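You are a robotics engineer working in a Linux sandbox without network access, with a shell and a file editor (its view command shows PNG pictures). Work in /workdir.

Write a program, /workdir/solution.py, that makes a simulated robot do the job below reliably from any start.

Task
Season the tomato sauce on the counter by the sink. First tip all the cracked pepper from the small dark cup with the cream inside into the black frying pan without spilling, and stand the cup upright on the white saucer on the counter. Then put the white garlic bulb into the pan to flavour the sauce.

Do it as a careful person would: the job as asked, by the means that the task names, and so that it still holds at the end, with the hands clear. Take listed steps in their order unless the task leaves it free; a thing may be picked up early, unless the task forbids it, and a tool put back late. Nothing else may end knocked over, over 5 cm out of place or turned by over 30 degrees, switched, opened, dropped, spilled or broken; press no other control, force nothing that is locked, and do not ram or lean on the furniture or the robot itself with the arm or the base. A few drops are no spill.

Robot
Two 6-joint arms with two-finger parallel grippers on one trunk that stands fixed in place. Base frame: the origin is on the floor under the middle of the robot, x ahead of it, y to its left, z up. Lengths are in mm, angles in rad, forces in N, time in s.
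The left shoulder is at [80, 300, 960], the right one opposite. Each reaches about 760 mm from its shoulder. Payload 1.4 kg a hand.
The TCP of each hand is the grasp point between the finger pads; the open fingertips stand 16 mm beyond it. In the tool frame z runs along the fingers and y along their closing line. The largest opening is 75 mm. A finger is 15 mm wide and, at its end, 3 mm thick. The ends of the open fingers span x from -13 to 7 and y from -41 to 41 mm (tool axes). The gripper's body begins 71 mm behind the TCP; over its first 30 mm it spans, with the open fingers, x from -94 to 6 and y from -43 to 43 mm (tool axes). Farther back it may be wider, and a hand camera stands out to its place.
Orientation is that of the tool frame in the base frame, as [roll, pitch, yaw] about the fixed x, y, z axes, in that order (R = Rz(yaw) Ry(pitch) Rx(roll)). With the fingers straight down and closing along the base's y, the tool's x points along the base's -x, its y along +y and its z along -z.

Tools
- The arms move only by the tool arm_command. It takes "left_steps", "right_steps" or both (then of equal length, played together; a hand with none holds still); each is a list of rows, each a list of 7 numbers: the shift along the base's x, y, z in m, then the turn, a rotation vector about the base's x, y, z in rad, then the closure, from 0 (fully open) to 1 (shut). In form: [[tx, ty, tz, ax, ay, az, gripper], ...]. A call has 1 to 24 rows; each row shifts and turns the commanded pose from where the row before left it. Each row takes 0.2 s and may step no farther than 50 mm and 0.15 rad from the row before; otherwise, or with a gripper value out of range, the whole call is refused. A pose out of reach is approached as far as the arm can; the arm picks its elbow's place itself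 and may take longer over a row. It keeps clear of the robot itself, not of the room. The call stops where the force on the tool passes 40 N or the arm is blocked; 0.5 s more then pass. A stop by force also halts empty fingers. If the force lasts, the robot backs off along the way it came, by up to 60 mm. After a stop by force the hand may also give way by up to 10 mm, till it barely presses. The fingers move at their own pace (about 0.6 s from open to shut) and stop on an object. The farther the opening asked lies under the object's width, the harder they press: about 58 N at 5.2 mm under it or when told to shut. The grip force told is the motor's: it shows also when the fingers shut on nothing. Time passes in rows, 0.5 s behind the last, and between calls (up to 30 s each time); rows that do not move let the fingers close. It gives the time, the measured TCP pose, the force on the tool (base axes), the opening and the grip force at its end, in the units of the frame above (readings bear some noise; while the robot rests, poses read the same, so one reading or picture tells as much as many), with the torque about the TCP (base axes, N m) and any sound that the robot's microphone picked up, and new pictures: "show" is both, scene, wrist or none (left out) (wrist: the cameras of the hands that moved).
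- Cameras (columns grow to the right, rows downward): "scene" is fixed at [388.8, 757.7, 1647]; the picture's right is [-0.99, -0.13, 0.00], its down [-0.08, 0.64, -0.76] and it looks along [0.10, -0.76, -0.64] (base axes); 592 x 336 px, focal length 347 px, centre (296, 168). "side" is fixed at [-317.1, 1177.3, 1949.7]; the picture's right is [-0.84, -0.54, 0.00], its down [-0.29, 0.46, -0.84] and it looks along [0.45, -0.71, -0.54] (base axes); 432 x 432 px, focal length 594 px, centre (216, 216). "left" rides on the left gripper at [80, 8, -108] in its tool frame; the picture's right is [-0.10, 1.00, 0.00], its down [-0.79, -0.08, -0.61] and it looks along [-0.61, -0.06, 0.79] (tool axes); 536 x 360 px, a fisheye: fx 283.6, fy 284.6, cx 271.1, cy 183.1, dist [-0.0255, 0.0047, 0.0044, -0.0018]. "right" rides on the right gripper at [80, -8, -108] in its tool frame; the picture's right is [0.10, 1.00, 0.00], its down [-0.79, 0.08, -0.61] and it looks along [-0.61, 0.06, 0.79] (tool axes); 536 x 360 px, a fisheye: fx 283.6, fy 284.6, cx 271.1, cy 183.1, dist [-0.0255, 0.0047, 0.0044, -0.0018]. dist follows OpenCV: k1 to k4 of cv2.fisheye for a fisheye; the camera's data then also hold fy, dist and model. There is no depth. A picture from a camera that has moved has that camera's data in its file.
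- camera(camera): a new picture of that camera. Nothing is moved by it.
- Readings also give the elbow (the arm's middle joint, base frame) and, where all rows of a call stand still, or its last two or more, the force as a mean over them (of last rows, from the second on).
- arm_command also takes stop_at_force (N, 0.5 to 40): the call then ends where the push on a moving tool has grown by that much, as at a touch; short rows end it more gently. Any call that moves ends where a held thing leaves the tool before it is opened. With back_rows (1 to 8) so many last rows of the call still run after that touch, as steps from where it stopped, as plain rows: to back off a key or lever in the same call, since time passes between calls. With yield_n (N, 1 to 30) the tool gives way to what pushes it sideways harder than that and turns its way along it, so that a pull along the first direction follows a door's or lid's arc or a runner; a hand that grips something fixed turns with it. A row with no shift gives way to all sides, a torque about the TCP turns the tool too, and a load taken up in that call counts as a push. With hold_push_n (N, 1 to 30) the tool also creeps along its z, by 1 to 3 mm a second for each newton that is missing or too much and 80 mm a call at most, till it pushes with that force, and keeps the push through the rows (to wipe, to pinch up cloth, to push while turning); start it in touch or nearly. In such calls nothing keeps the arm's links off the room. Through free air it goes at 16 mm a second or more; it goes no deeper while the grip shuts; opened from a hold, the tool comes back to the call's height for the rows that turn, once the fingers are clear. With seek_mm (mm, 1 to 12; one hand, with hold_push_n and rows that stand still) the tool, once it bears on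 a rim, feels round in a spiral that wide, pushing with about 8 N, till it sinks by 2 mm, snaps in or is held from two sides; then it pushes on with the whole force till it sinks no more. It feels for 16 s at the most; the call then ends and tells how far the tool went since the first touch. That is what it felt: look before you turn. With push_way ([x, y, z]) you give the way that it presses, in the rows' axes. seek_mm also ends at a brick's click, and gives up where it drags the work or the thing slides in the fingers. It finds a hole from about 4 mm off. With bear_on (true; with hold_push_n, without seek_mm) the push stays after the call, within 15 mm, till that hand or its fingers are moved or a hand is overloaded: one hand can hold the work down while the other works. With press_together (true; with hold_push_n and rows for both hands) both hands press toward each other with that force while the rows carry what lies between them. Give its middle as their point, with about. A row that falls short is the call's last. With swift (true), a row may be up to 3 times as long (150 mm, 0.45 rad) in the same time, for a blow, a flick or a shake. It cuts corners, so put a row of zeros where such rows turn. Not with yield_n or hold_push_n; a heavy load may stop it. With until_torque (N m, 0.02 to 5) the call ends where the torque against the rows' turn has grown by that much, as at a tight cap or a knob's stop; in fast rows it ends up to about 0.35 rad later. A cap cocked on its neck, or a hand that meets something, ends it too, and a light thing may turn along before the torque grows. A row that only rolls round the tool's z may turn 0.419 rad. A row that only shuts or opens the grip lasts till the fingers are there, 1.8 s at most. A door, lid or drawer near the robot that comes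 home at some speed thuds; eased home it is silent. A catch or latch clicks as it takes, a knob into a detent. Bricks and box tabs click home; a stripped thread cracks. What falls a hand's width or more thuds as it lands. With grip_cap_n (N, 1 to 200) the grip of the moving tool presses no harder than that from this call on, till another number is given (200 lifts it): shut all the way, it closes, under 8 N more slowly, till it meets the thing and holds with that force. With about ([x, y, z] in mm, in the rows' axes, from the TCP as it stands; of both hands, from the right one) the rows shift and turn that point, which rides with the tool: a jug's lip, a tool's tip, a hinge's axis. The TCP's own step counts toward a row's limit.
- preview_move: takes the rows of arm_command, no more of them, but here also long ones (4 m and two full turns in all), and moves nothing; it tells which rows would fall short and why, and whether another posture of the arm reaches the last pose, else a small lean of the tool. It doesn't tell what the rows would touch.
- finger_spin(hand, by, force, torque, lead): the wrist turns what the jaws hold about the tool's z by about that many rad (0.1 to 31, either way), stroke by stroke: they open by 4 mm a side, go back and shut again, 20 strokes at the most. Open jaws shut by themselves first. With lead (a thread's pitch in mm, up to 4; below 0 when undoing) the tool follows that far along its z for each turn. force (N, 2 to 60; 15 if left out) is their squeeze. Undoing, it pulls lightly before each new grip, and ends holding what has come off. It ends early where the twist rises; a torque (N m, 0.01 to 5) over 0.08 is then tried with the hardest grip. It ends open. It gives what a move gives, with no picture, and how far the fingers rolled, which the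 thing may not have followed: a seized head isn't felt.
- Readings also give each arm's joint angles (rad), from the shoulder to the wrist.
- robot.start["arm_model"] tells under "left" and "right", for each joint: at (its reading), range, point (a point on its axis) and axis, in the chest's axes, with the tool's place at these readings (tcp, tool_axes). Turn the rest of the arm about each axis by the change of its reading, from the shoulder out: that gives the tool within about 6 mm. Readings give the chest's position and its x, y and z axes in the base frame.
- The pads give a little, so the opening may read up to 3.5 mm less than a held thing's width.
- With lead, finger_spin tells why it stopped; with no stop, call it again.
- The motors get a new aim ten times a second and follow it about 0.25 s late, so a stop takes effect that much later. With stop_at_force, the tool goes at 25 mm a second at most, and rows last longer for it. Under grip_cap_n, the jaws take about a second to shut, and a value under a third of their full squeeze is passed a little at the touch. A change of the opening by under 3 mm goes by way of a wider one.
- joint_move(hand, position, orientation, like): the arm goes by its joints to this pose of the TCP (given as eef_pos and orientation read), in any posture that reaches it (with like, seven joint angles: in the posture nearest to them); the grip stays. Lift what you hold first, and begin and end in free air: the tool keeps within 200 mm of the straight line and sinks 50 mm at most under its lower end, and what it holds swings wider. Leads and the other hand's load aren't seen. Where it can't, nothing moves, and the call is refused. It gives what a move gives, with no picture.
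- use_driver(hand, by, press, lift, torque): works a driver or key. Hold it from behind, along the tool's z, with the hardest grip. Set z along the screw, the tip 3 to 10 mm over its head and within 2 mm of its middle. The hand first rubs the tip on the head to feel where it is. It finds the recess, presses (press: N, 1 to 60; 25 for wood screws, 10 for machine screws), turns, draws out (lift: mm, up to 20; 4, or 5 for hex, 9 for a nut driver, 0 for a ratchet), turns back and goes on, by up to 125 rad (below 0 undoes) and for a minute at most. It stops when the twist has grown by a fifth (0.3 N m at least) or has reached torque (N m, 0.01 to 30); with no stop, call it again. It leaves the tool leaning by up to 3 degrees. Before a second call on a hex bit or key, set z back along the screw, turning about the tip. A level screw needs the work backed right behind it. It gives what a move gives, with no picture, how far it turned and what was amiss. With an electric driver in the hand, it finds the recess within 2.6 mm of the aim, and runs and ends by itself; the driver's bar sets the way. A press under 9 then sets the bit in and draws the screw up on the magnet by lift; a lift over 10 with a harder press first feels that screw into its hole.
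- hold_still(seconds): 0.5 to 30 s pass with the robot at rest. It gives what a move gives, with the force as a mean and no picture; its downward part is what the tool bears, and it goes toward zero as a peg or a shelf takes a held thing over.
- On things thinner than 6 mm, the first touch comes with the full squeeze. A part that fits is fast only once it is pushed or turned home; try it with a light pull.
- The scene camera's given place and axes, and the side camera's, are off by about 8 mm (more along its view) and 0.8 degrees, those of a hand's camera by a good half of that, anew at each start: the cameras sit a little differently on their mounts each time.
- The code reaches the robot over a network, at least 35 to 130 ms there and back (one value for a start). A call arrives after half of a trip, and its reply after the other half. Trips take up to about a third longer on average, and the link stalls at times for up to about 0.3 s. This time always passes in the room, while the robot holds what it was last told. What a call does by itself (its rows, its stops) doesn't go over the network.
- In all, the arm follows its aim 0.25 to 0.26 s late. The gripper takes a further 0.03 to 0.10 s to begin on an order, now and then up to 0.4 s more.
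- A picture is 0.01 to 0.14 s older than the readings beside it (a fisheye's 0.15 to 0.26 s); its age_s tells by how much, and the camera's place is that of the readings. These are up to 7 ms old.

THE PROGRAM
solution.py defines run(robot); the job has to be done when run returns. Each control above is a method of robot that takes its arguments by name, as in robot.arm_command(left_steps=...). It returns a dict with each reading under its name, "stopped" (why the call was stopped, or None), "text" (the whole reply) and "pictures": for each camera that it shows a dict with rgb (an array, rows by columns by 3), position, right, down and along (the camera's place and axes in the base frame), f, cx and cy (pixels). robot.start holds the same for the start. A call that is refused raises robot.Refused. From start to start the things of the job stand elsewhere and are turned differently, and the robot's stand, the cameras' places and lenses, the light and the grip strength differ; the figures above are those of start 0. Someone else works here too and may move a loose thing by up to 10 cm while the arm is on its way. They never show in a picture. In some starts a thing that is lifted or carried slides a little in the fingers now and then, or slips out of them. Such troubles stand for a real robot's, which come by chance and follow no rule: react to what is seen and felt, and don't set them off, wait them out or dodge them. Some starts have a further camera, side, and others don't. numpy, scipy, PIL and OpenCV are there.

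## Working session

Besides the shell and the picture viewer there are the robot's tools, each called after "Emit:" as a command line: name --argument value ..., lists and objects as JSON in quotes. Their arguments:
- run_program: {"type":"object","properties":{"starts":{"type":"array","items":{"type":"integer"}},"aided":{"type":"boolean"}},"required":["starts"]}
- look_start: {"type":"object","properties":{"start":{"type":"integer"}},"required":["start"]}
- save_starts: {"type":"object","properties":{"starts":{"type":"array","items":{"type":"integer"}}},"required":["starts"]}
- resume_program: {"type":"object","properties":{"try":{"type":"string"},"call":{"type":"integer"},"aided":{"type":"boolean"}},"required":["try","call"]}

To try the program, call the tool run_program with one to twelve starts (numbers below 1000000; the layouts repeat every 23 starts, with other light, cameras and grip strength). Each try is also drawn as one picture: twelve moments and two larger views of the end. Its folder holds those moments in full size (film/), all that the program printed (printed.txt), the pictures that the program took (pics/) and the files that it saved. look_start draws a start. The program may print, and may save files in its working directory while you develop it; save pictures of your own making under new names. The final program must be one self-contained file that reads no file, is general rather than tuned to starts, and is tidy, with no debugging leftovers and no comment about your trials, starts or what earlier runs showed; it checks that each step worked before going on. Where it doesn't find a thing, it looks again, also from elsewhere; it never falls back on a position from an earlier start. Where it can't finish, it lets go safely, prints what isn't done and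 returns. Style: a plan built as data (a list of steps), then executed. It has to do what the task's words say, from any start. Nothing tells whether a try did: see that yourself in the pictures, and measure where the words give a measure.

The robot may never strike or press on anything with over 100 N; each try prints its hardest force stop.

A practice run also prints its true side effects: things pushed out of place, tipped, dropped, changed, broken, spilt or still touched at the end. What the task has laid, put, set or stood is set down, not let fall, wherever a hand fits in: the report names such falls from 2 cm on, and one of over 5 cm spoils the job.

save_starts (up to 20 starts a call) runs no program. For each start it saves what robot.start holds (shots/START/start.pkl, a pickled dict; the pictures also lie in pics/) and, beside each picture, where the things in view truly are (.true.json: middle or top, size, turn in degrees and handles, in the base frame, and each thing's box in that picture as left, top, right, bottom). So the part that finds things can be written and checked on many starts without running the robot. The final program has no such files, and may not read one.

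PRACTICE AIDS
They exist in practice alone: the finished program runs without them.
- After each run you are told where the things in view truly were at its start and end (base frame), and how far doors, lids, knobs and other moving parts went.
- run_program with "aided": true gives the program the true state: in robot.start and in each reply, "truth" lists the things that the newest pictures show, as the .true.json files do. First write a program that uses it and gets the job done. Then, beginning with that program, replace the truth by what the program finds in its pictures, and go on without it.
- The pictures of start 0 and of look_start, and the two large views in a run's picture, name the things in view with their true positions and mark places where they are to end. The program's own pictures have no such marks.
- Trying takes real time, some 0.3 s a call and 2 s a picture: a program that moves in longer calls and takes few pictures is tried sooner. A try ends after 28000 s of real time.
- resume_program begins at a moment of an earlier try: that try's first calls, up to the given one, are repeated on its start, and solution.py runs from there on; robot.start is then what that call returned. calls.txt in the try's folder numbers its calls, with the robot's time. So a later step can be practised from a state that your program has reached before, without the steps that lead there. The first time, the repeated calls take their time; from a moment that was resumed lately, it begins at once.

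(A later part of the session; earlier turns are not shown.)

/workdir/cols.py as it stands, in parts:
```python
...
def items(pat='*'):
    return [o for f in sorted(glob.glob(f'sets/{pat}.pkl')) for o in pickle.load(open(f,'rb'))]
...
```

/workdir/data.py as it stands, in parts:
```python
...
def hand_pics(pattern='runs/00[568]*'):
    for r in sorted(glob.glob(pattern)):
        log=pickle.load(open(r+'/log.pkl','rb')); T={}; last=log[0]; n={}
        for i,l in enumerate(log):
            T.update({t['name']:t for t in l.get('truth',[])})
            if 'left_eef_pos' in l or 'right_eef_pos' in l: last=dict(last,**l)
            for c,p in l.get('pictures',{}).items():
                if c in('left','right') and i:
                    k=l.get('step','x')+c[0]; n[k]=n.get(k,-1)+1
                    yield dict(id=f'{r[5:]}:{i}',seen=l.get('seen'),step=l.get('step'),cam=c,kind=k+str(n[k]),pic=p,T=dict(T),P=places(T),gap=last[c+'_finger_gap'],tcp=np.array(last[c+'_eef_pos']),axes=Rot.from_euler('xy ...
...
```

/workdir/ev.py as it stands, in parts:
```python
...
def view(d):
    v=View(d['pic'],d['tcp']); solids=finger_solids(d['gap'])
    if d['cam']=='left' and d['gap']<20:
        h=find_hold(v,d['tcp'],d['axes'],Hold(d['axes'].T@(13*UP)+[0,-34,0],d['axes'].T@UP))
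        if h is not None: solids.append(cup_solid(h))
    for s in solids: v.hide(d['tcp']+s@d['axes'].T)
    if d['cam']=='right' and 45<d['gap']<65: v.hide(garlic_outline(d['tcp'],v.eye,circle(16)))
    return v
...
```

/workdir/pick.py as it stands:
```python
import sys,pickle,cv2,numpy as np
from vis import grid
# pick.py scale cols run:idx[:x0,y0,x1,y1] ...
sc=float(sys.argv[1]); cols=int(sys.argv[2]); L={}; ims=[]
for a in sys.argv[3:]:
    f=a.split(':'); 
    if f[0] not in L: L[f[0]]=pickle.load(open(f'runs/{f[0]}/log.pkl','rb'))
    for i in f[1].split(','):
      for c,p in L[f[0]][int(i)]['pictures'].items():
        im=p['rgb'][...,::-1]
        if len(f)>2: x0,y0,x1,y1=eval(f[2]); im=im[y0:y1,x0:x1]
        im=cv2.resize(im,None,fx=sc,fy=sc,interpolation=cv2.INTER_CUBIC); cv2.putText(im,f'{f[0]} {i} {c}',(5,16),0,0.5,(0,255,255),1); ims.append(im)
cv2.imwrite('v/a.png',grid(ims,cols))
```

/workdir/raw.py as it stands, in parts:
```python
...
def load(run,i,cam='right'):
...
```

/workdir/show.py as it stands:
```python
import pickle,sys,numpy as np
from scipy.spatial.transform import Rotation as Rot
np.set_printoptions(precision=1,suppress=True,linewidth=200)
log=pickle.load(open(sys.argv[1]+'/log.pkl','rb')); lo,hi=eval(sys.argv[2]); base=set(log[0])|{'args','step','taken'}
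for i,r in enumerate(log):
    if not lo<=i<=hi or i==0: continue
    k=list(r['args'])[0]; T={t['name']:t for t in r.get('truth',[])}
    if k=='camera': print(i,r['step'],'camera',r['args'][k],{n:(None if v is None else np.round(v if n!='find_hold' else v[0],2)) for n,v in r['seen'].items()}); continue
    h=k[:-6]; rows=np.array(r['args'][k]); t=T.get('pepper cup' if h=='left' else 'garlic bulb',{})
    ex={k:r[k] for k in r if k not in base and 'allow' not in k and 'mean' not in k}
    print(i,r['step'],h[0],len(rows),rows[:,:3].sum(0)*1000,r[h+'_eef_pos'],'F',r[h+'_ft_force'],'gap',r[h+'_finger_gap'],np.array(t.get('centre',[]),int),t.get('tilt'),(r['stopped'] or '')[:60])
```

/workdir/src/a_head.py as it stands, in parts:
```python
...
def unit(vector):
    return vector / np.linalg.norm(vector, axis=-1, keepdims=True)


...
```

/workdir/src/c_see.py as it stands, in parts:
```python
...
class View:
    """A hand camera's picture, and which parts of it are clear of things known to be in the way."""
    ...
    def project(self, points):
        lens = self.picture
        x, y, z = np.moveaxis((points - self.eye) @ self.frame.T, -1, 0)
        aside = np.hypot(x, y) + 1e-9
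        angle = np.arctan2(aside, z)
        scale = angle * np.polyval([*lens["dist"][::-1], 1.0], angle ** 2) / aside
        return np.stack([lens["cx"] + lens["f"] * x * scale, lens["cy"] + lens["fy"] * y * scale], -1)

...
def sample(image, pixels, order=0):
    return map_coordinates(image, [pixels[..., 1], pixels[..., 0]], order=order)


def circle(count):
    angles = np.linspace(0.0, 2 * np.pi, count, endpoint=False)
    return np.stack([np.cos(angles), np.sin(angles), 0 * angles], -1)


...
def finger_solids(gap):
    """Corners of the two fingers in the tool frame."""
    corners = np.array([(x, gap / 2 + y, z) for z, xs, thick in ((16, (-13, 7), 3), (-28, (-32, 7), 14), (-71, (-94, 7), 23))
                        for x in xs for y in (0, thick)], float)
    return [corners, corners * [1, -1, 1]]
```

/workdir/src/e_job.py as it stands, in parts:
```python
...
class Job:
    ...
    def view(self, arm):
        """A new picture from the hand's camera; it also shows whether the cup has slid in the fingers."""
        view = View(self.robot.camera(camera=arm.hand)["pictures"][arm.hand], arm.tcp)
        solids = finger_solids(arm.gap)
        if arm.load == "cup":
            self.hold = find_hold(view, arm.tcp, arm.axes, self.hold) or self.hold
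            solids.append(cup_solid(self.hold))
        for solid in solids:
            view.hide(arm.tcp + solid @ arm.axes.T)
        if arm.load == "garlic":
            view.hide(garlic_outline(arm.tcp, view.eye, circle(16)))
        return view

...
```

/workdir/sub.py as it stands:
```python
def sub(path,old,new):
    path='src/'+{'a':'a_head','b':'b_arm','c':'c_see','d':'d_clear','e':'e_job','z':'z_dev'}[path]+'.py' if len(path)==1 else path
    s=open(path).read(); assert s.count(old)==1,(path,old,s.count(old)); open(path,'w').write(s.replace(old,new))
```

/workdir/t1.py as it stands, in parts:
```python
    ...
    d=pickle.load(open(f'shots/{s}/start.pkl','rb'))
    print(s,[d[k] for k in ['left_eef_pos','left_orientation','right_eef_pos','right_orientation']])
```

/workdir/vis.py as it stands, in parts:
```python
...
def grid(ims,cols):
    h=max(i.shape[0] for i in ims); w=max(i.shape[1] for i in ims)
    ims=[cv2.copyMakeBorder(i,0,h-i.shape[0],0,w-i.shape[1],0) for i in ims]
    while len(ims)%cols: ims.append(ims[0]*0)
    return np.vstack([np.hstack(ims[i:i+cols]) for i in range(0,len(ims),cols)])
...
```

Emit:
run_program --starts '[125,135,132,23700,23493,23010,23332,23171,23654]' --aided true

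```text
start 125: the program ran to its end; ended at 78 s after 51 calls; force stops 0; side effects: none; picture: runs/017_start125/film.png
truly, at the start (base frame, mm): pepper cup middle [538.0, 214.0, 895.0], turned -87.0 degrees; frying pan middle [554.0, -170.0, 928.0], turned -35.0 degrees; saucer middle [374.0, 170.0, 882.0], turned -90.0 degrees; garlic bulb middle [434.0, -310.0, 896.0], turned -90.0 degrees; sponge middle [650.0, 280.0, 886.0]; dishwasher program dial middle [303.0, -50.0, 757.0], turned to 0.0 degrees (shut 0.0, open 240.0)
truly, at the end (base frame, mm): pepper cup middle [379.0, 170.0, 909.0], turned -98.0 degrees; frying pan middle [554.0, -170.0, 928.0], turned -35.0 degrees; saucer middle [374.0, 170.0, 882.0], turned -90.0 degrees; garlic bulb middle [424.0, -119.0, 909.0], turned 25.0 degrees; dishwasher start button middle [312.0, -330.0, 751.0], slid to -0.0 (shut 0.0, open 2.0); dishwasher program dial middle [303.0, -50.0, 757.0], turned to 0.0 degrees (shut 0.0, open 240.0); sponge middle [650.0, 280.0, 886.0]; dishwasher power button middle [312.0, 10.0, 751.0], slid to -0.0 (shut 0.0, open 2.0); lower oven mode dial middle [284.0, -629.0, 989.0], turned to 0.0 degrees (shut 0.0, open 270.0)
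truly, parts that move: dishwasher program dial turns from 0 (shut) to 240 (open) degrees: 0 at the start, 0 to 0 on the way, 0 at the end; dish soap pump slides from 0 (shut) to 13 (open) mm: -0 at the start, -0 to -0 on the way, -0 at the end; dishwasher power button slides from 0 (shut) to 2 (open) mm: -0 at the start, -0 to -0 on the way, -0 at the end; dishwasher start button slides from 0 (shut) to 2 (open) mm: -0 at the start, -0 to -0 on the way, -0 at the end; lower oven mode dial turns from 0 (shut) to 270 (open) degrees: 0 at the start, 0 to 0 on the way, 0 at the end
pepper 0.0
Done: the pepper is in the pan.
Done: the cup stands on the saucer.
Done: the garlic is in the pan.

start 135: the program ran to its end; ended at 187 s after 95 calls; force stops 0; side effects: none; picture: runs/017_start135/film.png
truly, at the start (base frame, mm): pepper cup middle [578.0, 170.0, 895.0], turned -90.0 degrees; frying pan middle [608.0, -120.0, 928.0], turned -35.0 degrees; saucer middle [457.0, 350.0, 882.0], turned -41.0 degrees; garlic bulb middle [488.0, -260.0, 896.0], turned -90.0 degrees; dishwasher start button middle [362.0, -280.0, 751.0], slid to -0.0 (shut 0.0, open 2.0); dishwasher power button middle [362.0, 60.0, 751.0], slid to -0.0 (shut 0.0, open 2.0); lower oven mode dial middle [334.0, -579.0, 989.0], turned to 0.0 degrees (shut 0.0, open 270.0); dishwasher program dial middle [353.0, 0.0, 757.0], turned to 0.0 degrees (shut 0.0, open 240.0); sponge middle [700.0, 330.0, 886.0]
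truly, at the end (base frame, mm): pepper cup middle [458.0, 350.0, 909.0], turned -72.0 degrees; frying pan middle [608.0, -120.0, 928.0], turned -35.0 degrees; saucer middle [457.0, 350.0, 882.0], turned -41.0 degrees; garlic bulb middle [488.0, -260.0, 896.0], turned -90.0 degrees; dishwasher start button middle [362.0, -280.0, 751.0], slid to -0.0 (shut 0.0, open 2.0); lower oven mode dial middle [334.0, -579.0, 989.0], turned to 0.0 degrees (shut 0.0, open 270.0); dishwasher power button middle [362.0, 60.0, 751.0], slid to -0.0 (shut 0.0, open 2.0); dishwasher program dial middle [353.0, 0.0, 757.0], turned to 0.0 degrees (shut 0.0, open 240.0); sponge middle [700.0, 330.0, 886.0]
truly, parts that move: dishwasher start button slides from 0 (shut) to 2 (open) mm: -0 at the start, -0 to -0 on the way, -0 at the end; dishwasher power button slides from 0 (shut) to 2 (open) mm: -0 at the start, -0 to -0 on the way, -0 at the end; lower oven mode dial turns from 0 (shut) to 270 (open) degrees: 0 at the start, 0 to 0 on the way, 0 at the end; dishwasher program dial turns from 0 (shut) to 240 (open) degrees: 0 at the start, 0 to 0 on the way, 0 at the end; dish soap pump slides from 0 (shut) to 13 (open) mm: -0 at the start, -0 to -0 on the way, -0 at the end
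pepper 0.0
Could not pick up the garlic: the fingers do not get down to the garlic.
Could not pick up the garlic: the fingers do not get down to the garlic.
Could not pick up the garlic: the fingers do not get down to the garlic.
Could not pick up the garlic: the fingers do not get down to the garlic.
Could not pick up the garlic: the fingers do not get down to the garlic.
Could not pick up the garlic: the fingers do not get down to the garlic.
Could not pick up the garlic: the fingers do not get down to the garlic.
Could not pick up the garlic: the fingers do not get down to the garlic.
Done: the pepper is in the pan.
Done: the cup stands on the saucer.
NOT done: the garlic is in the pan.

start 132: the program ran to its end; ended at 85 s after 59 calls; force stops 0; side effects: none; picture: runs/017_start132/film.png
truly, at the start (base frame, mm): pepper cup middle [682.0, 70.0, 895.0], turned -90.0 degrees; frying pan middle [712.0, -220.0, 928.0], turned -35.0 degrees; saucer middle [462.0, 219.0, 882.0], turned -121.0 degrees; garlic bulb middle [592.0, -360.0, 896.0], turned -90.0 degrees; dishwasher start button middle [362.0, -380.0, 751.0], slid to -0.0 (shut 0.0, open 2.0); dishwasher program dial middle [353.0, -100.0, 757.0], turned to 0.0 degrees (shut 0.0, open 240.0); dishwasher power button middle [362.0, -40.0, 751.0], slid to -0.0 (shut 0.0, open 2.0); lower oven mode dial middle [334.0, -679.0, 989.0], turned to 0.0 degrees (shut 0.0, open 270.0); sponge middle [700.0, 230.0, 886.0]
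truly, at the end (base frame, mm): pepper cup middle [460.0, 220.0, 909.0], turned -97.0 degrees; frying pan middle [712.0, -220.0, 928.0], turned -35.0 degrees; saucer middle [462.0, 219.0, 882.0], turned -121.0 degrees; garlic bulb middle [566.0, -162.0, 905.0], turned -8.0 degrees; dishwasher program dial middle [353.0, -100.0, 757.0], turned to 0.0 degrees (shut 0.0, open 240.0); dishwasher start button middle [362.0, -380.0, 751.0], slid to -0.0 (shut 0.0, open 2.0); dishwasher power button middle [362.0, -40.0, 751.0], slid to -0.0 (shut 0.0, open 2.0); sponge middle [700.0, 230.0, 886.0]
truly, parts that move: dishwasher start button slides from 0 (shut) to 2 (open) mm: -0 at the start, -0 to -0 on the way, -0 at the end; dishwasher program dial turns from 0 (shut) to 240 (open) degrees: 0 at the start, 0 to 0 on the way, 0 at the end; dishwasher power button slides from 0 (shut) to 2 (open) mm: -0 at the start, -0 to -0 on the way, -0 at the end; lower oven mode dial turns from 0 (shut) to 270 (open) degrees: 0 at the start, 0 to 0 on the way, 0 at the end; dish soap pump slides from 0 (shut) to 13 (open) mm: -0 at the start, -0 to -0 on the way, -0 at the end
pepper 0.0
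Done: the pepper is in the pan.
Done: the cup stands on the saucer.
Done: the garlic is in the pan.

start 23700: the program ran to its end; ended at 75 s after 49 calls; force stops 0; side effects: none; picture: runs/017_start23700/film.png
truly, at the start (base frame, mm): pepper cup middle [538.0, 214.0, 895.0], turned -87.0 degrees; frying pan middle [554.0, -170.0, 928.0], turned -35.0 degrees; saucer middle [374.0, 170.0, 882.0], turned -90.0 degrees; garlic bulb middle [434.0, -310.0, 896.0], turned -90.0 degrees; sponge middle [650.0, 280.0, 886.0]; dishwasher program dial middle [303.0, -50.0, 757.0], turned to 0.0 degrees (shut 0.0, open 240.0)
truly, at the end (base frame, mm): pepper cup middle [373.0, 176.0, 909.0], turned -80.0 degrees; frying pan middle [554.0, -170.0, 928.0], turned -35.0 degrees; saucer middle [374.0, 170.0, 882.0], turned -90.0 degrees; garlic bulb middle [422.0, -117.0, 908.0], turned 30.0 degrees; dishwasher start button middle [312.0, -330.0, 751.0], slid to -0.0 (shut 0.0, open 2.0); dishwasher program dial middle [303.0, -50.0, 757.0], turned to 0.0 degrees (shut 0.0, open 240.0); sponge middle [650.0, 280.0, 886.0]; dishwasher power button middle [312.0, 10.0, 751.0], slid to -0.0 (shut 0.0, open 2.0); lower oven mode dial middle [284.0, -629.0, 989.0], turned to 0.0 degrees (shut 0.0, open 270.0)
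truly, parts that move: dishwasher program dial turns from 0 (shut) to 240 (open) degrees: 0 at the start, 0 to 0 on the way, 0 at the end; dish soap pump slides from 0 (shut) to 13 (open) mm: -0 at the start, -0 to -0 on the way, -0 at the end; dishwasher power button slides from 0 (shut) to 2 (open) mm: -0 at the start, -0 to -0 on the way, -0 at the end; dishwasher start button slides from 0 (shut) to 2 (open) mm: -0 at the start, -0 to -0 on the way, -0 at the end; lower oven mode dial turns from 0 (shut) to 270 (open) degrees: 0 at the start, 0 to 0 on the way, 0 at the end
pepper 0.0
Done: the pepper is in the pan.
Done: the cup stands on the saucer.
Done: the garlic is in the pan.

start 23493: the program ran to its end; ended at 76 s after 52 calls; force stops 0; side effects: none; picture: runs/017_start23493/film.png
truly, at the start (base frame, mm): pepper cup middle [538.0, 214.0, 895.0], turned -87.0 degrees; frying pan middle [554.0, -170.0, 928.0], turned -35.0 degrees; saucer middle [374.0, 170.0, 882.0], turned -90.0 degrees; garlic bulb middle [434.0, -310.0, 896.0], turned -90.0 degrees; sponge middle [650.0, 280.0, 886.0]; dishwasher program dial middle [303.0, -50.0, 757.0], turned to 0.0 degrees (shut 0.0, open 240.0)
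truly, at the end (base frame, mm): pepper cup middle [377.0, 173.0, 909.0], turned -93.0 degrees; frying pan middle [554.0, -170.0, 928.0], turned -35.0 degrees; saucer middle [374.0, 170.0, 882.0], turned -90.0 degrees; garlic bulb middle [427.0, -119.0, 909.0], turned 17.0 degrees; dishwasher start button middle [312.0, -330.0, 751.0], slid to -0.0 (shut 0.0, open 2.0); dishwasher program dial middle [303.0, -50.0, 757.0], turned to 0.0 degrees (shut 0.0, open 240.0); sponge middle [650.0, 280.0, 886.0]; dishwasher power button middle [312.0, 10.0, 751.0], slid to -0.0 (shut 0.0, open 2.0); lower oven mode dial middle [284.0, -629.0, 989.0], turned to 0.0 degrees (shut 0.0, open 270.0)
truly, parts that move: dishwasher program dial turns from 0 (shut) to 240 (open) degrees: 0 at the start, 0 to 0 on the way, 0 at the end; dish soap pump slides from 0 (shut) to 13 (open) mm: -0 at the start, -0 to -0 on the way, -0 at the end; dishwasher power button slides from 0 (shut) to 2 (open) mm: -0 at the start, -0 to -0 on the way, -0 at the end; dishwasher start button slides from 0 (shut) to 2 (open) mm: -0 at the start, -0 to -0 on the way, -0 at the end; lower oven mode dial turns from 0 (shut) to 270 (open) degrees: 0 at the start, 0 to 0 on the way, 0 at the end; dishwasher door turns from 0 (shut) to 88 (open) degrees: -0 at the start, -0 to -0 on the way, -0 at the end
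pepper 0.0
Done: the pepper is in the pan.
Done: the cup stands on the saucer.
Done: the garlic is in the pan.

start 23010: the program ran to its end; ended at 76 s after 54 calls; force stops 0; side effects: none; picture: runs/017_start23010/film.png
truly, at the start (base frame, mm): pepper cup middle [538.0, 214.0, 895.0], turned -87.0 degrees; frying pan middle [554.0, -170.0, 928.0], turned -35.0 degrees; saucer middle [374.0, 170.0, 882.0], turned -90.0 degrees; garlic bulb middle [434.0, -310.0, 896.0], turned -90.0 degrees; sponge middle [650.0, 280.0, 886.0]; dishwasher program dial middle [303.0, -50.0, 757.0], turned to 0.0 degrees (shut 0.0, open 240.0)
truly, at the end (base frame, mm): pepper cup middle [374.0, 172.0, 909.0], turned -93.0 degrees; frying pan middle [554.0, -170.0, 928.0], turned -35.0 degrees; saucer middle [374.0, 170.0, 882.0], turned -90.0 degrees; garlic bulb middle [423.0, -113.0, 908.0], turned 20.0 degrees; dishwasher start button middle [312.0, -330.0, 751.0], slid to -0.0 (shut 0.0, open 2.0); dishwasher program dial middle [303.0, -50.0, 757.0], turned to 0.0 degrees (shut 0.0, open 240.0); sponge middle [650.0, 280.0, 886.0]; dishwasher power button middle [312.0, 10.0, 751.0], slid to -0.0 (shut 0.0, open 2.0); lower oven mode dial middle [284.0, -629.0, 989.0], turned to 0.0 degrees (shut 0.0, open 270.0)
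truly, parts that move: dishwasher program dial turns from 0 (shut) to 240 (open) degrees: 0 at the start, 0 to 0 on the way, 0 at the end; dish soap pump slides from 0 (shut) to 13 (open) mm: -0 at the start, -0 to -0 on the way, -0 at the end; dishwasher power button slides from 0 (shut) to 2 (open) mm: -0 at the start, -0 to -0 on the way, -0 at the end; dishwasher start button slides from 0 (shut) to 2 (open) mm: -0 at the start, -0 to -0 on the way, -0 at the end; lower oven mode dial turns from 0 (shut) to 270 (open) degrees: 0 at the start, 0 to 0 on the way, 0 at the end; dishwasher door turns from 0 (shut) to 88 (open) degrees: -0 at the start, -0 to -0 on the way, -0 at the end
pepper 0.0
Done: the pepper is in the pan.
Done: the cup stands on the saucer.
Done: the garlic is in the pan.

start 23332: the program ran to its end; ended at 76 s after 49 calls; force stops 0; side effects: none; picture: runs/017_start23332/film.png
truly, at the start (base frame, mm): pepper cup middle [538.0, 214.0, 895.0], turned -87.0 degrees; frying pan middle [554.0, -170.0, 928.0], turned -35.0 degrees; saucer middle [374.0, 170.0, 882.0], turned -90.0 degrees; garlic bulb middle [434.0, -310.0, 896.0], turned -90.0 degrees; sponge middle [650.0, 280.0, 886.0]; lower oven mode dial middle [284.0, -629.0, 989.0], turned to 0.0 degrees (shut 0.0, open 270.0); dishwasher program dial middle [303.0, -50.0, 757.0], turned to 0.0 degrees (shut 0.0, open 240.0)
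truly, at the end (base frame, mm): pepper cup middle [380.0, 169.0, 909.0], turned -94.0 degrees; frying pan middle [554.0, -170.0, 928.0], turned -35.0 degrees; saucer middle [374.0, 170.0, 882.0], turned -90.0 degrees; garlic bulb middle [424.0, -120.0, 907.0], turned 24.0 degrees; dishwasher start button middle [312.0, -330.0, 751.0], slid to -0.0 (shut 0.0, open 2.0); dishwasher program dial middle [303.0, -50.0, 757.0], turned to 0.0 degrees (shut 0.0, open 240.0); sponge middle [650.0, 280.0, 886.0]; dishwasher power button middle [312.0, 10.0, 751.0], slid to -0.0 (shut 0.0, open 2.0); lower oven mode dial middle [284.0, -629.0, 989.0], turned to 0.0 degrees (shut 0.0, open 270.0)
truly, parts that move: lower oven mode dial turns from 0 (shut) to 270 (open) degrees: 0 at the start, 0 to 0 on the way, 0 at the end; dishwasher program dial turns from 0 (shut) to 240 (open) degrees: 0 at the start, 0 to 0 on the way, 0 at the end; dish soap pump slides from 0 (shut) to 13 (open) mm: -0 at the start, -0 to -0 on the way, -0 at the end; dishwasher power button slides from 0 (shut) to 2 (open) mm: -0 at the start, -0 to -0 on the way, -0 at the end; dishwasher start button slides from 0 (shut) to 2 (open) mm: -0 at the start, -0 to -0 on the way, -0 at the end
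pepper 0.0
Done: the pepper is in the pan.
Done: the cup stands on the saucer.
Done: the garlic is in the pan.

start 23171: the program ran to its end; ended at 78 s after 51 calls; force stops 0; side effects: none; picture: runs/017_start23171/film.png
truly, at the start (base frame, mm): pepper cup middle [538.0, 214.0, 895.0], turned -87.0 degrees; frying pan middle [554.0, -170.0, 928.0], turned -35.0 degrees; saucer middle [374.0, 170.0, 882.0], turned -90.0 degrees; garlic bulb middle [434.0, -310.0, 896.0], turned -90.0 degrees; sponge middle [650.0, 280.0, 886.0]; dishwasher program dial middle [303.0, -50.0, 757.0], turned to 0.0 degrees (shut 0.0, open 240.0)
truly, at the end (base frame, mm): pepper cup middle [378.0, 170.0, 909.0], turned -92.0 degrees; frying pan middle [554.0, -170.0, 928.0], turned -35.0 degrees; saucer middle [374.0, 170.0, 882.0], turned -90.0 degrees; garlic bulb middle [418.0, -133.0, 907.0], turned 34.0 degrees; dishwasher program dial middle [303.0, -50.0, 757.0], turned to 0.0 degrees (shut 0.0, open 240.0); sponge middle [650.0, 280.0, 886.0]; lower oven mode dial middle [284.0, -629.0, 989.0], turned to 0.0 degrees (shut 0.0, open 270.0)
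truly, parts that move: dishwasher program dial turns from 0 (shut) to 240 (open) degrees: 0 at the start, 0 to 0 on the way, 0 at the end; dish soap pump slides from 0 (shut) to 13 (open) mm: -0 at the start, -0 to -0 on the way, -0 at the end; dishwasher power button slides from 0 (shut) to 2 (open) mm: -0 at the start, -0 to -0 on the way, -0 at the end; dishwasher start button slides from 0 (shut) to 2 (open) mm: -0 at the start, -0 to -0 on the way, -0 at the end; lower oven mode dial turns from 0 (shut) to 270 (open) degrees: 0 at the start, 0 to 0 on the way, 0 at the end; dishwasher door turns from 0 (shut) to 88 (open) degrees: -0 at the start, -0 to -0 on the way, -0 at the end
pepper 0.0
Done: the pepper is in the pan.
Done: the cup stands on the saucer.
Done: the garlic is in the pan.

start 23654: the program ran to its end; ended at 77 s after 51 calls; force stops 0; side effects: none; picture: runs/017_start23654/film.png
truly, at the start (base frame, mm): pepper cup middle [538.0, 214.0, 895.0], turned -87.0 degrees; frying pan middle [554.0, -170.0, 928.0], turned -35.0 degrees; saucer middle [374.0, 170.0, 882.0], turned -90.0 degrees; garlic bulb middle [434.0, -310.0, 896.0], turned -90.0 degrees; sponge middle [650.0, 280.0, 886.0]; dishwasher program dial middle [303.0, -50.0, 757.0], turned to 0.0 degrees (shut 0.0, open 240.0)
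truly, at the end (base frame, mm): pepper cup middle [376.0, 174.0, 909.0], turned -85.0 degrees; frying pan middle [554.0, -170.0, 928.0], turned -35.0 degrees; saucer middle [374.0, 170.0, 882.0], turned -90.0 degrees; garlic bulb middle [430.0, -111.0, 909.0], turned 15.0 degrees; dishwasher start button middle [312.0, -330.0, 751.0], slid to -0.0 (shut 0.0, open 2.0); dishwasher program dial middle [303.0, -50.0, 757.0], turned to 0.0 degrees (shut 0.0, open 240.0); sponge middle [650.0, 280.0, 886.0]; dishwasher power button middle [312.0, 10.0, 751.0], slid to -0.0 (shut 0.0, open 2.0); lower oven mode dial middle [284.0, -629.0, 989.0], turned to 0.0 degrees (shut 0.0, open 270.0)
truly, parts that move: dishwasher program dial turns from 0 (shut) to 240 (open) degrees: 0 at the start, 0 to 0 on the way, 0 at the end; dish soap pump slides from 0 (shut) to 13 (open) mm: -0 at the start, -0 to -0 on the way, -0 at the end; dishwasher power button slides from 0 (shut) to 2 (open) mm: -0 at the start, -0 to -0 on the way, -0 at the end; dishwasher start button slides from 0 (shut) to 2 (open) mm: -0 at the start, -0 to -0 on the way, -0 at the end; lower oven mode dial turns from 0 (shut) to 270 (open) degrees: 0 at the start, 0 to 0 on the way, 0 at the end; dishwasher door turns from 0 (shut) to 88 (open) degrees: -0 at the start, -0 to -0 on the way, -0 at the end
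pepper 0.0
Done: the pepper is in the pan.
Done: the cup stands on the saucer.
Done: the garlic is in the pan.
```

```bash
cd /workdir; python show.py runs/017_start135 30,56 | cut -c1-200; python - <<'E'
import pickle,glob
a=[]
for r in ('125','135','132','23010','23332','23171'):
    L=pickle.load(open(f'runs/017_start{r}/log.pkl','rb')); a.append(f"017_start{r}:{[i for i,l in enumerate(L) if l.get('step')=='check_cup' and 'seen' in l][0]}:130,0,410,200")
import os; os.system('python pick.py 1.6 3 '+' '.join(a))
E
```

```text
30 check_cup camera left {'cup': array([458.4, 349.7, 941.3]), 'find_sponge': array([674.4, 339.7, 922.3]), 'pepper_share': np.float64(0.0), 'saucer': array([457.8, 349.5, 899. ])}
31 clear l 7 [-108.  -100.7   63.2] [343.9, 250.1, 1090.1] F [2.6, 0.4, 3.2] gap 75.0 [458 350 909] 0 
32 locate camera right {'pan': array([511.5, -55.2, 866.1]), 'garlic': array([ 495.9, -257.2,  876. ]), 'find_wall': array([ 495.9, -357.2,  855. ])}
33 pick_garlic r 8 [ 141.1  -39.7 -124. ] [470.1, -259.3, 969.6] F [0.9, 1.8, 1.0] gap 75.0 [ 488 -260  896] 0 
34 pick_garlic camera right {'garlic': array([ 486.8, -255. ,  869.5]), 'find_wall': array([ 486.8, -359. ,  848.5])}
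35 pick_garlic r 20 [ 15.5   6.5 -96.2] [486.6, -254.6, 886.6] F [4.0, 0.3, 9.0] gap 75.0 [ 488 -260  896] 0 
36 pick_garlic r 1 [ -0.1   0.8 -10. ] [486.4, -254.3, 886.4] F [5.1, 1.4, 13.7] gap 75.0 [ 488 -260  896] 0 
37 pick_garlic r 6 [ -0.1  -0.1 113.4] [486.8, -253.8, 965.6] F [-4.2, -1.8, -4.1] gap 75.0 [ 488 -260  896] 0 
38 pick_garlic r 2 [-0.2 -0.1 34.1] [485.8, -253.6, 999.0] F [-0.3, 0.0, -2.7] gap 75.0 [ 488 -260  896] 0 
39 locate r 15 [-156.2   32.6   82.7] [333.1, -219.6, 1091.1] F [1.0, 0.7, 1.3] gap 75.0 [ 488 -260  896] 0 
40 locate camera right {'pan': array([512.4, -56.2, 866.1]), 'garlic': array([ 495.9, -259.4,  875.7]), 'find_wall': array([ 495.9, -359.4,  854.7])}
41 pick_garlic r 8 [ 141.   -41.7 -124. ] [470.5, -261.1, 971.3] F [0.0, 0.7, 0.7] gap 75.0 [ 488 -260  896] 0 
42 pick_garlic camera right {'garlic': array([ 486.9, -254. ,  869.9]), 'find_wall': array([ 486.9, -354. ,  848.9])}
43 pick_garlic r 20 [ 15.7   9.6 -95.8] [486.3, -252.2, 886.6] F [0.5, 1.0, 8.9] gap 75.0 [ 488 -260  896] 0 
44 pick_garlic r 1 [  0.2   0.  -10. ] [486.2, -252.0, 886.5] F [4.9, 1.8, 13.8] gap 75.0 [ 488 -260  896] 0 
45 pick_garlic r 6 [ -0.2  -0.1 113.2] [485.2, -252.1, 966.9] F [-5.6, -2.9, -3.7] gap 75.0 [ 488 -260  896] 0 
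46 pick_garlic r 2 [-0.2 -0.1 32.8] [486.1, -251.8, 998.8] F [-4.1, -0.5, -3.9] gap 75.0 [ 488 -260  896] 0 
47 locate r 15 [-156.5   32.3   83.8] [334.3, -220.7, 1089.8] F [1.7, -0.5, 1.5] gap 75.0 [ 488 -260  896] 0 
48 locate camera right {'pan': array([511.6, -54.5, 866.4]), 'garlic': array([ 496.6, -256.9,  876.5]), 'find_wall': array([ 496.6, -356.9,  855.5])}
49 pick_garlic r 8 [ 141.7  -39.4 -124. ] [471.5, -258.9, 970.8] F [-0.4, 1.4, 1.9] gap 75.0 [ 488 -260  896] 0 
50 pick_garlic camera right {'garlic': array([ 487.1, -254.5,  869.6]), 'find_wall': array([ 487.1, -358.5,  848.6])}
51 pick_garlic r 20 [ 15.1   6.7 -96.1] [487.4, -252.2, 886.5] F [4.7, 0.9, 9.7] gap 75.0 [ 488 -260  896] 0 
52 pick_garlic r 1 [ -0.4  -0.3 -10. ] [487.2, -252.1, 886.7] F [5.4, 0.2, 11.3] gap 75.0 [ 488 -260  896] 0 
53 pick_garlic r 6 [ -0.1  -0.1 113.1] [486.1, -252.4, 964.0] F [1.2, 0.8, -2.6] gap 75.0 [ 488 -260  896] 0 
54 pick_garlic r 2 [-0.2 -0.1 35.7] [485.8, -252.0, 1001.1] F [8.8, 2.6, 3.4] gap 75.0 [ 488 -260  896] 0 
55 locate r 15 [-156.1   33.1   81.4] [333.5, -221.2, 1089.3] F [0.7, -1.2, 1.6] gap 75.0 [ 488 -260  896] 0 
56 locate camera right {'pan': array([511.5, -54.6, 865.3]), 'garlic': array([ 497.1, -257.5,  876.3]), 'find_wall': array([ 497.1, -357.5,  855.3])}
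```

View /workdir/v/a.png

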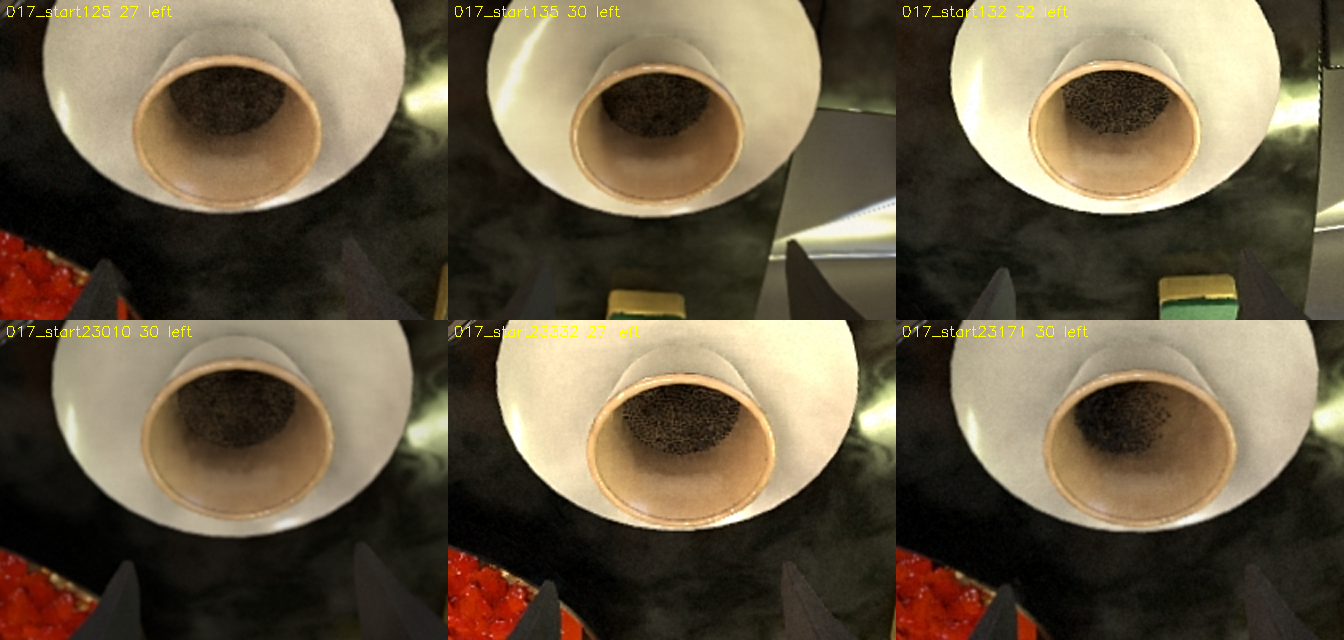

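```bash
cd /workdir && python - <<'E'
from sub import sub
sub('c','sample(grains * view.clear, pixels).sum()','sample(grains.astype(np.uint8), pixels).sum()')
E
cat > fing.py <<'E'
from ev import *
import pickle
ims=[]
for r in ('135','23171','23654','23010'):
    L=pickle.load(open(f'runs/017_start{r}/log.pkl','rb'))
    A=[l['pictures']['right']['rgb'].astype(np.float32) for l in L if 'right' in l.get('pictures',{})][:6]
    g=[cv2.GaussianBlur(np.log(a+12),(0,0),1) for a in A]
    E=np.mean([np.sqrt((cv2.Sobel(x,-1,1,0)**2+cv2.Sobel(x,-1,0,1)**2).sum(-1)) for x in g],0)
    im=np.clip(255*(np.mean(A,0)/255)**0.55,0,255).astype(np.uint8)[...,::-1]
    l=L[0]; tcp=np.array(l['right_eef_pos']); ax=Rotation.from_euler('xyz',l['right_orientation']).as_matrix(); v=View(l['pictures']['right'],tcp)
    im=cv2.resize(im,None,fx=1.7,fy=1.7,interpolation=cv2.INTER_CUBIC)
    for s in finger_solids(75):
        for u in v.project(tcp+s@ax.T): cv2.circle(im,tuple(((u+.5)*1.7).astype(int)),2,(0,255,0),-1)
    im=im[190:,100:800].copy(); cv2.putText(im,r,(5,16),0,0.6,(0,255,255),2); ims.append(im)
    print(r,(ax.T@(v.eye-tcp)).round(1).tolist(),(v.frame[2]@ax).round(3).tolist())
cv2.imwrite('v/a.png',grid(ims,2))
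E
python fing.py
```

```text
135 [80.1, -7.5, -107.7] [-0.609, 0.06, 0.791]
23171 [79.9, -8.3, -107.9] [-0.61, 0.06, 0.79]
23654 [79.7, -7.4, -107.4] [-0.61, 0.059, 0.79]
23010 [79.2, -7.5, -107.8] [-0.608, 0.059, 0.792]
```

View /workdir/v/a.png

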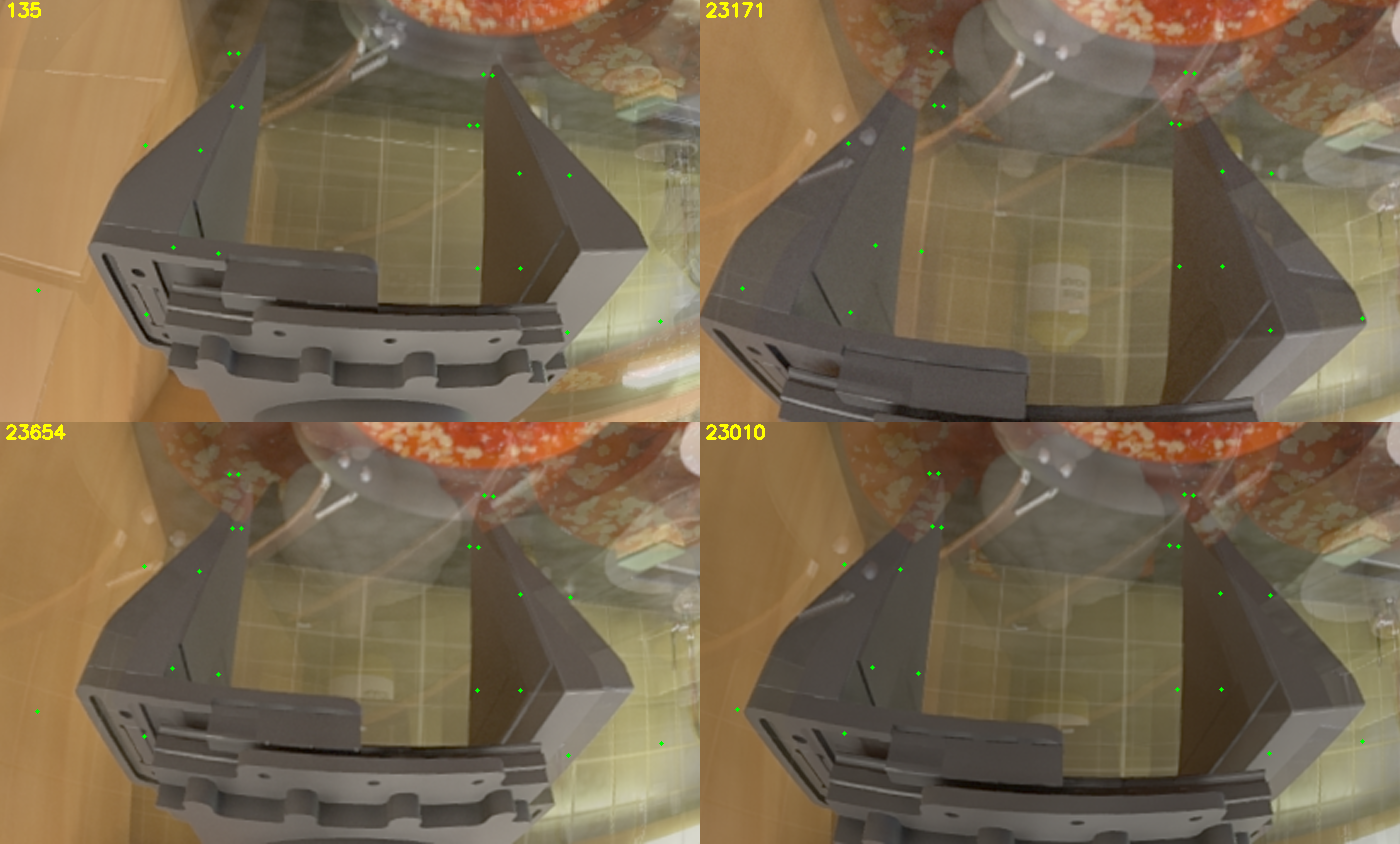

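```bash
cd /workdir && cat > mount.py <<'E'
from ev import *
import pickle,glob
np.set_printoptions(precision=1)
def get(l,c,last=None):
    last=last or l; tcp=np.array(last[c+'_eef_pos']); ax=Rotation.from_euler('xyz',last[c+'_orientation']).as_matrix(); v=View(l['pictures'][c],tcp)
    v.eye,v.frame=(v.eye-tcp)@ax,v.frame@ax; return v
def look(r,c):
    L=pickle.load(open(f'{r}/log.pkl','rb')); last=L[0]
    for l in L[1:]:
        last=dict(last,**l)
        if c in l.get('pictures',{}): return get(L[0],c),get(l,c,last)
def ray(v,u):
    p=v.picture; K=np.array([[p['f'],0,p['cx']],[0,p['fy'],p['cy']],[0,0,1]]); n=cv2.fisheye.undistortPoints(np.array([[u]],float),K,np.array(p['dist']))[0,0]
    return np.r_[n,1]@v.frame
if __name__=='__main__':
  for r,o,pts in(('23010',(700,422),dict(il=[(941,527),(923,712)],ir=[(1184,546),(1180,776)],ol=[(893,540),(790,622),(745,712)],orr=[(1235,552),(1340,660),(1364,702)])),
               ('135',(0,0),dict(il=[(263,100),(247,241)],ir=[(485,112),(482,303)],ol=[(215,100),(122,181),(90,243)],orr=[(530,110),(622,205),(647,245)]))):
    v=look('runs/017_start'+r,'right')[1]
    for k,P in pts.items():
        ax,val={'il':(1,-37.5),'ir':(1,37.5)}.get(k,(0,7.0)); out=[]
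        for X,Y in P:
            d=ray(v,((X-o[0]+100)/1.7-.5,(Y-o[1]+190)/1.7-.5)); out.append(v.eye+d*(val-v.eye[ax])/d[ax])
        print(r,k,*out)
  v=look('runs/017_start23010','left')[1]; w=look('runs/017_start23010','right')[1]
  cv2.imwrite('v/a.png',grid([cv2.resize((255*(x.rgb[120:,60:480,::-1]/255)**0.55).astype(np.uint8),None,fx=1.6,fy=1.6) for x in(v,w)],2))
E
python mount.py
```

```text
23010 il [-12.1 -37.5  15.5] [-47.3 -37.5 -31.2]
23010 ir [-3.6 37.5  4.1] [-41.6  37.5 -51.7]
23010 ol [  7.  -42.3 -17. ] [  7.  -57.9 -47.3] [  7.  -58.7 -70.7]
23010 orr [  7.   46.4 -10.9] [  7.   63.7 -48.7] [  7.   65.4 -61. ]
135 il [-37.9 -37.5  55.3] [-69.2 -37.5   5.5]
135 ir [ 0.2 37.5  5.2] [-32.9  37.5 -39.8]
135 ol [  7.  -38.7  -8.5] [  7.  -52.8 -40.6] [  7.  -53.7 -58.3]
135 orr [ 7.  48.2 -1.5] [  7.   63.6 -38.3] [  7.   65.6 -51.1]
```

View /workdir/v/a.png

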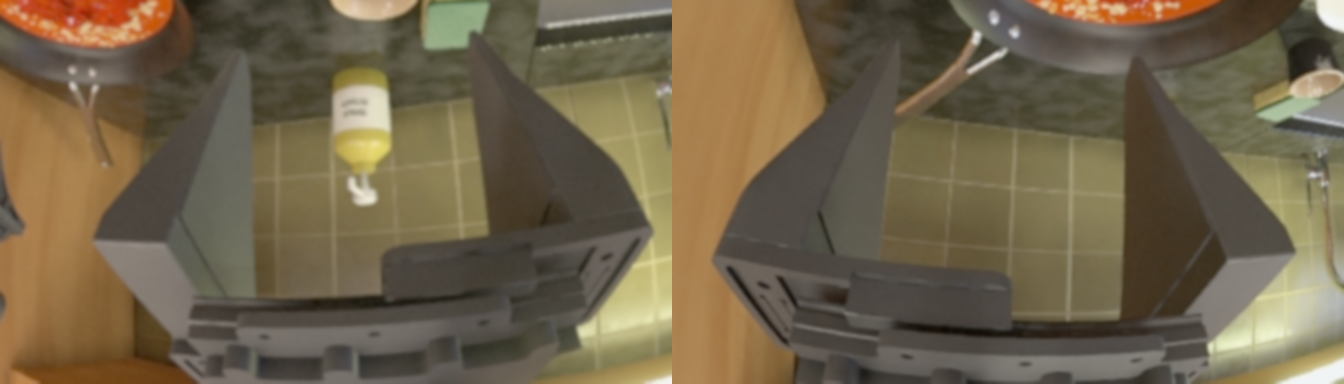

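```bash
cd /workdir && cat > mount2.py <<'E'
from mount import *
def edges(p):
    E=np.array([[(p[0],37.5,10),(p[1],37.5,-30)],[(7,p[2],-10),(7,p[3],-44)],[(7,p[4],-50),(7,p[5],-62)]],float); return np.r_[E,E*[1,-1,1]]
def pts(E,n=8): return E[:,:1]+np.linspace(0,1,n)[:,None]*(E[:,1:]-E[:,:1])
def solve(v,E):
    P=pts(E); shades=np.moveaxis(np.log(v.rgb+10),-1,0)
    def merit(sh):
        px=v.project(P-sh[:,None,None]); across=1.5*unit(np.gradient(px,axis=-2))[...,::-1]*[1,-1]
        st=np.max([np.abs(sample(s,px+across,1)-sample(s,px-across,1)) for s in shades[:2]],axis=0)
        return np.sqrt(np.minimum(st,0.6)).mean((1,2))
    best=np.zeros(3); cube=np.array(list(product(np.linspace(-1,1,17),repeat=3)))*[1,1,1.7]@v.frame
    for span in (14.0,2.0):
        T=best+span*cube; m=merit(T); best=T[m.argmax()]
        if span>5: second=m[np.linalg.norm(T-best,axis=1)>8].max()
    return best,m.max(),second
def runs():
    seen={}
    for r in sorted(glob.glob('runs/00[89]*')+glob.glob('runs/01[07]*')): seen[r.split('start')[1]]=r
    return list(seen.values())
if __name__=='__main__':
  V=[(r,c,*look(r,c)) for r in runs() for c in('left','right')]; pickle.dump([(r,c,a.__dict__,b.__dict__) for r,c,a,b in V],open('mountset.pk','wb'))
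  p=np.array([-14,-39,43,59,61.3,62.])
  for it in range(3):
    S=[solve(v[3],edges(p)) for v in V]; T=np.array([s[0] for s in S]); print('mean',T.mean(0),'sd',T.std(0),'merit',100*np.percentile([s[1] for s in S],[0,10,50]))
    obs=[]
    for v,t in zip(V,T):
        v=v[3]; px=v.project(pts(edges(p))-t); n=unit(np.gradient(px,axis=-2))[...,::-1]*[1,-1]; o=np.arange(-5,5.1,.25)[:,None,None,None]; s=np.log(v.rgb[...,0]+10)
        d=np.abs(sample(s,px+(o+1)*n,1)-sample(s,px+(o-1)*n,1)); obs.append((px+o[d.argmax(0),0,0]*n,n,d.max(0)>0.1))
    def res(x):
        P=pts(edges(x[:6])); t=x[6:].reshape(-1,3)
        return np.r_[np.concatenate([(((v[3].project(P-k)-e)*n).sum(-1)*w).ravel() for v,k,(e,n,w) in zip(V,t,obs)]),t.ravel()/4,t.mean(0)*8]
    r=least_squares(res,np.r_[p,T.ravel()],loss='cauchy',max_nfev=8); p=r.x[:6]; print(p,np.median(np.abs(r.fun[r.fun!=0])).round(2))
E
time python mount2.py
```

```text
mean [0.6 0.  0.1] sd [3.9 2.3 5.5] merit [52.6 57.7 61.3]
[-11.2 -38.   43.3  57.   60.   60.5] 0.52
mean [-0.8  0.1  0.7] sd [3.8 2.3 5.4] merit [58.1 62.6 65.7]
[-12.2 -39.2  42.5  56.3  59.1  60. ] 0.55
mean [-1.5  0.1  0.8] sd [3.7 2.3 5.3] merit [58.8 62.9 66.1]
[-14.8 -41.5  37.9  51.5  55.6  56.8] 0.55
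real	0m42.465s
user	0m43.336s
sys	0m2.925s
```

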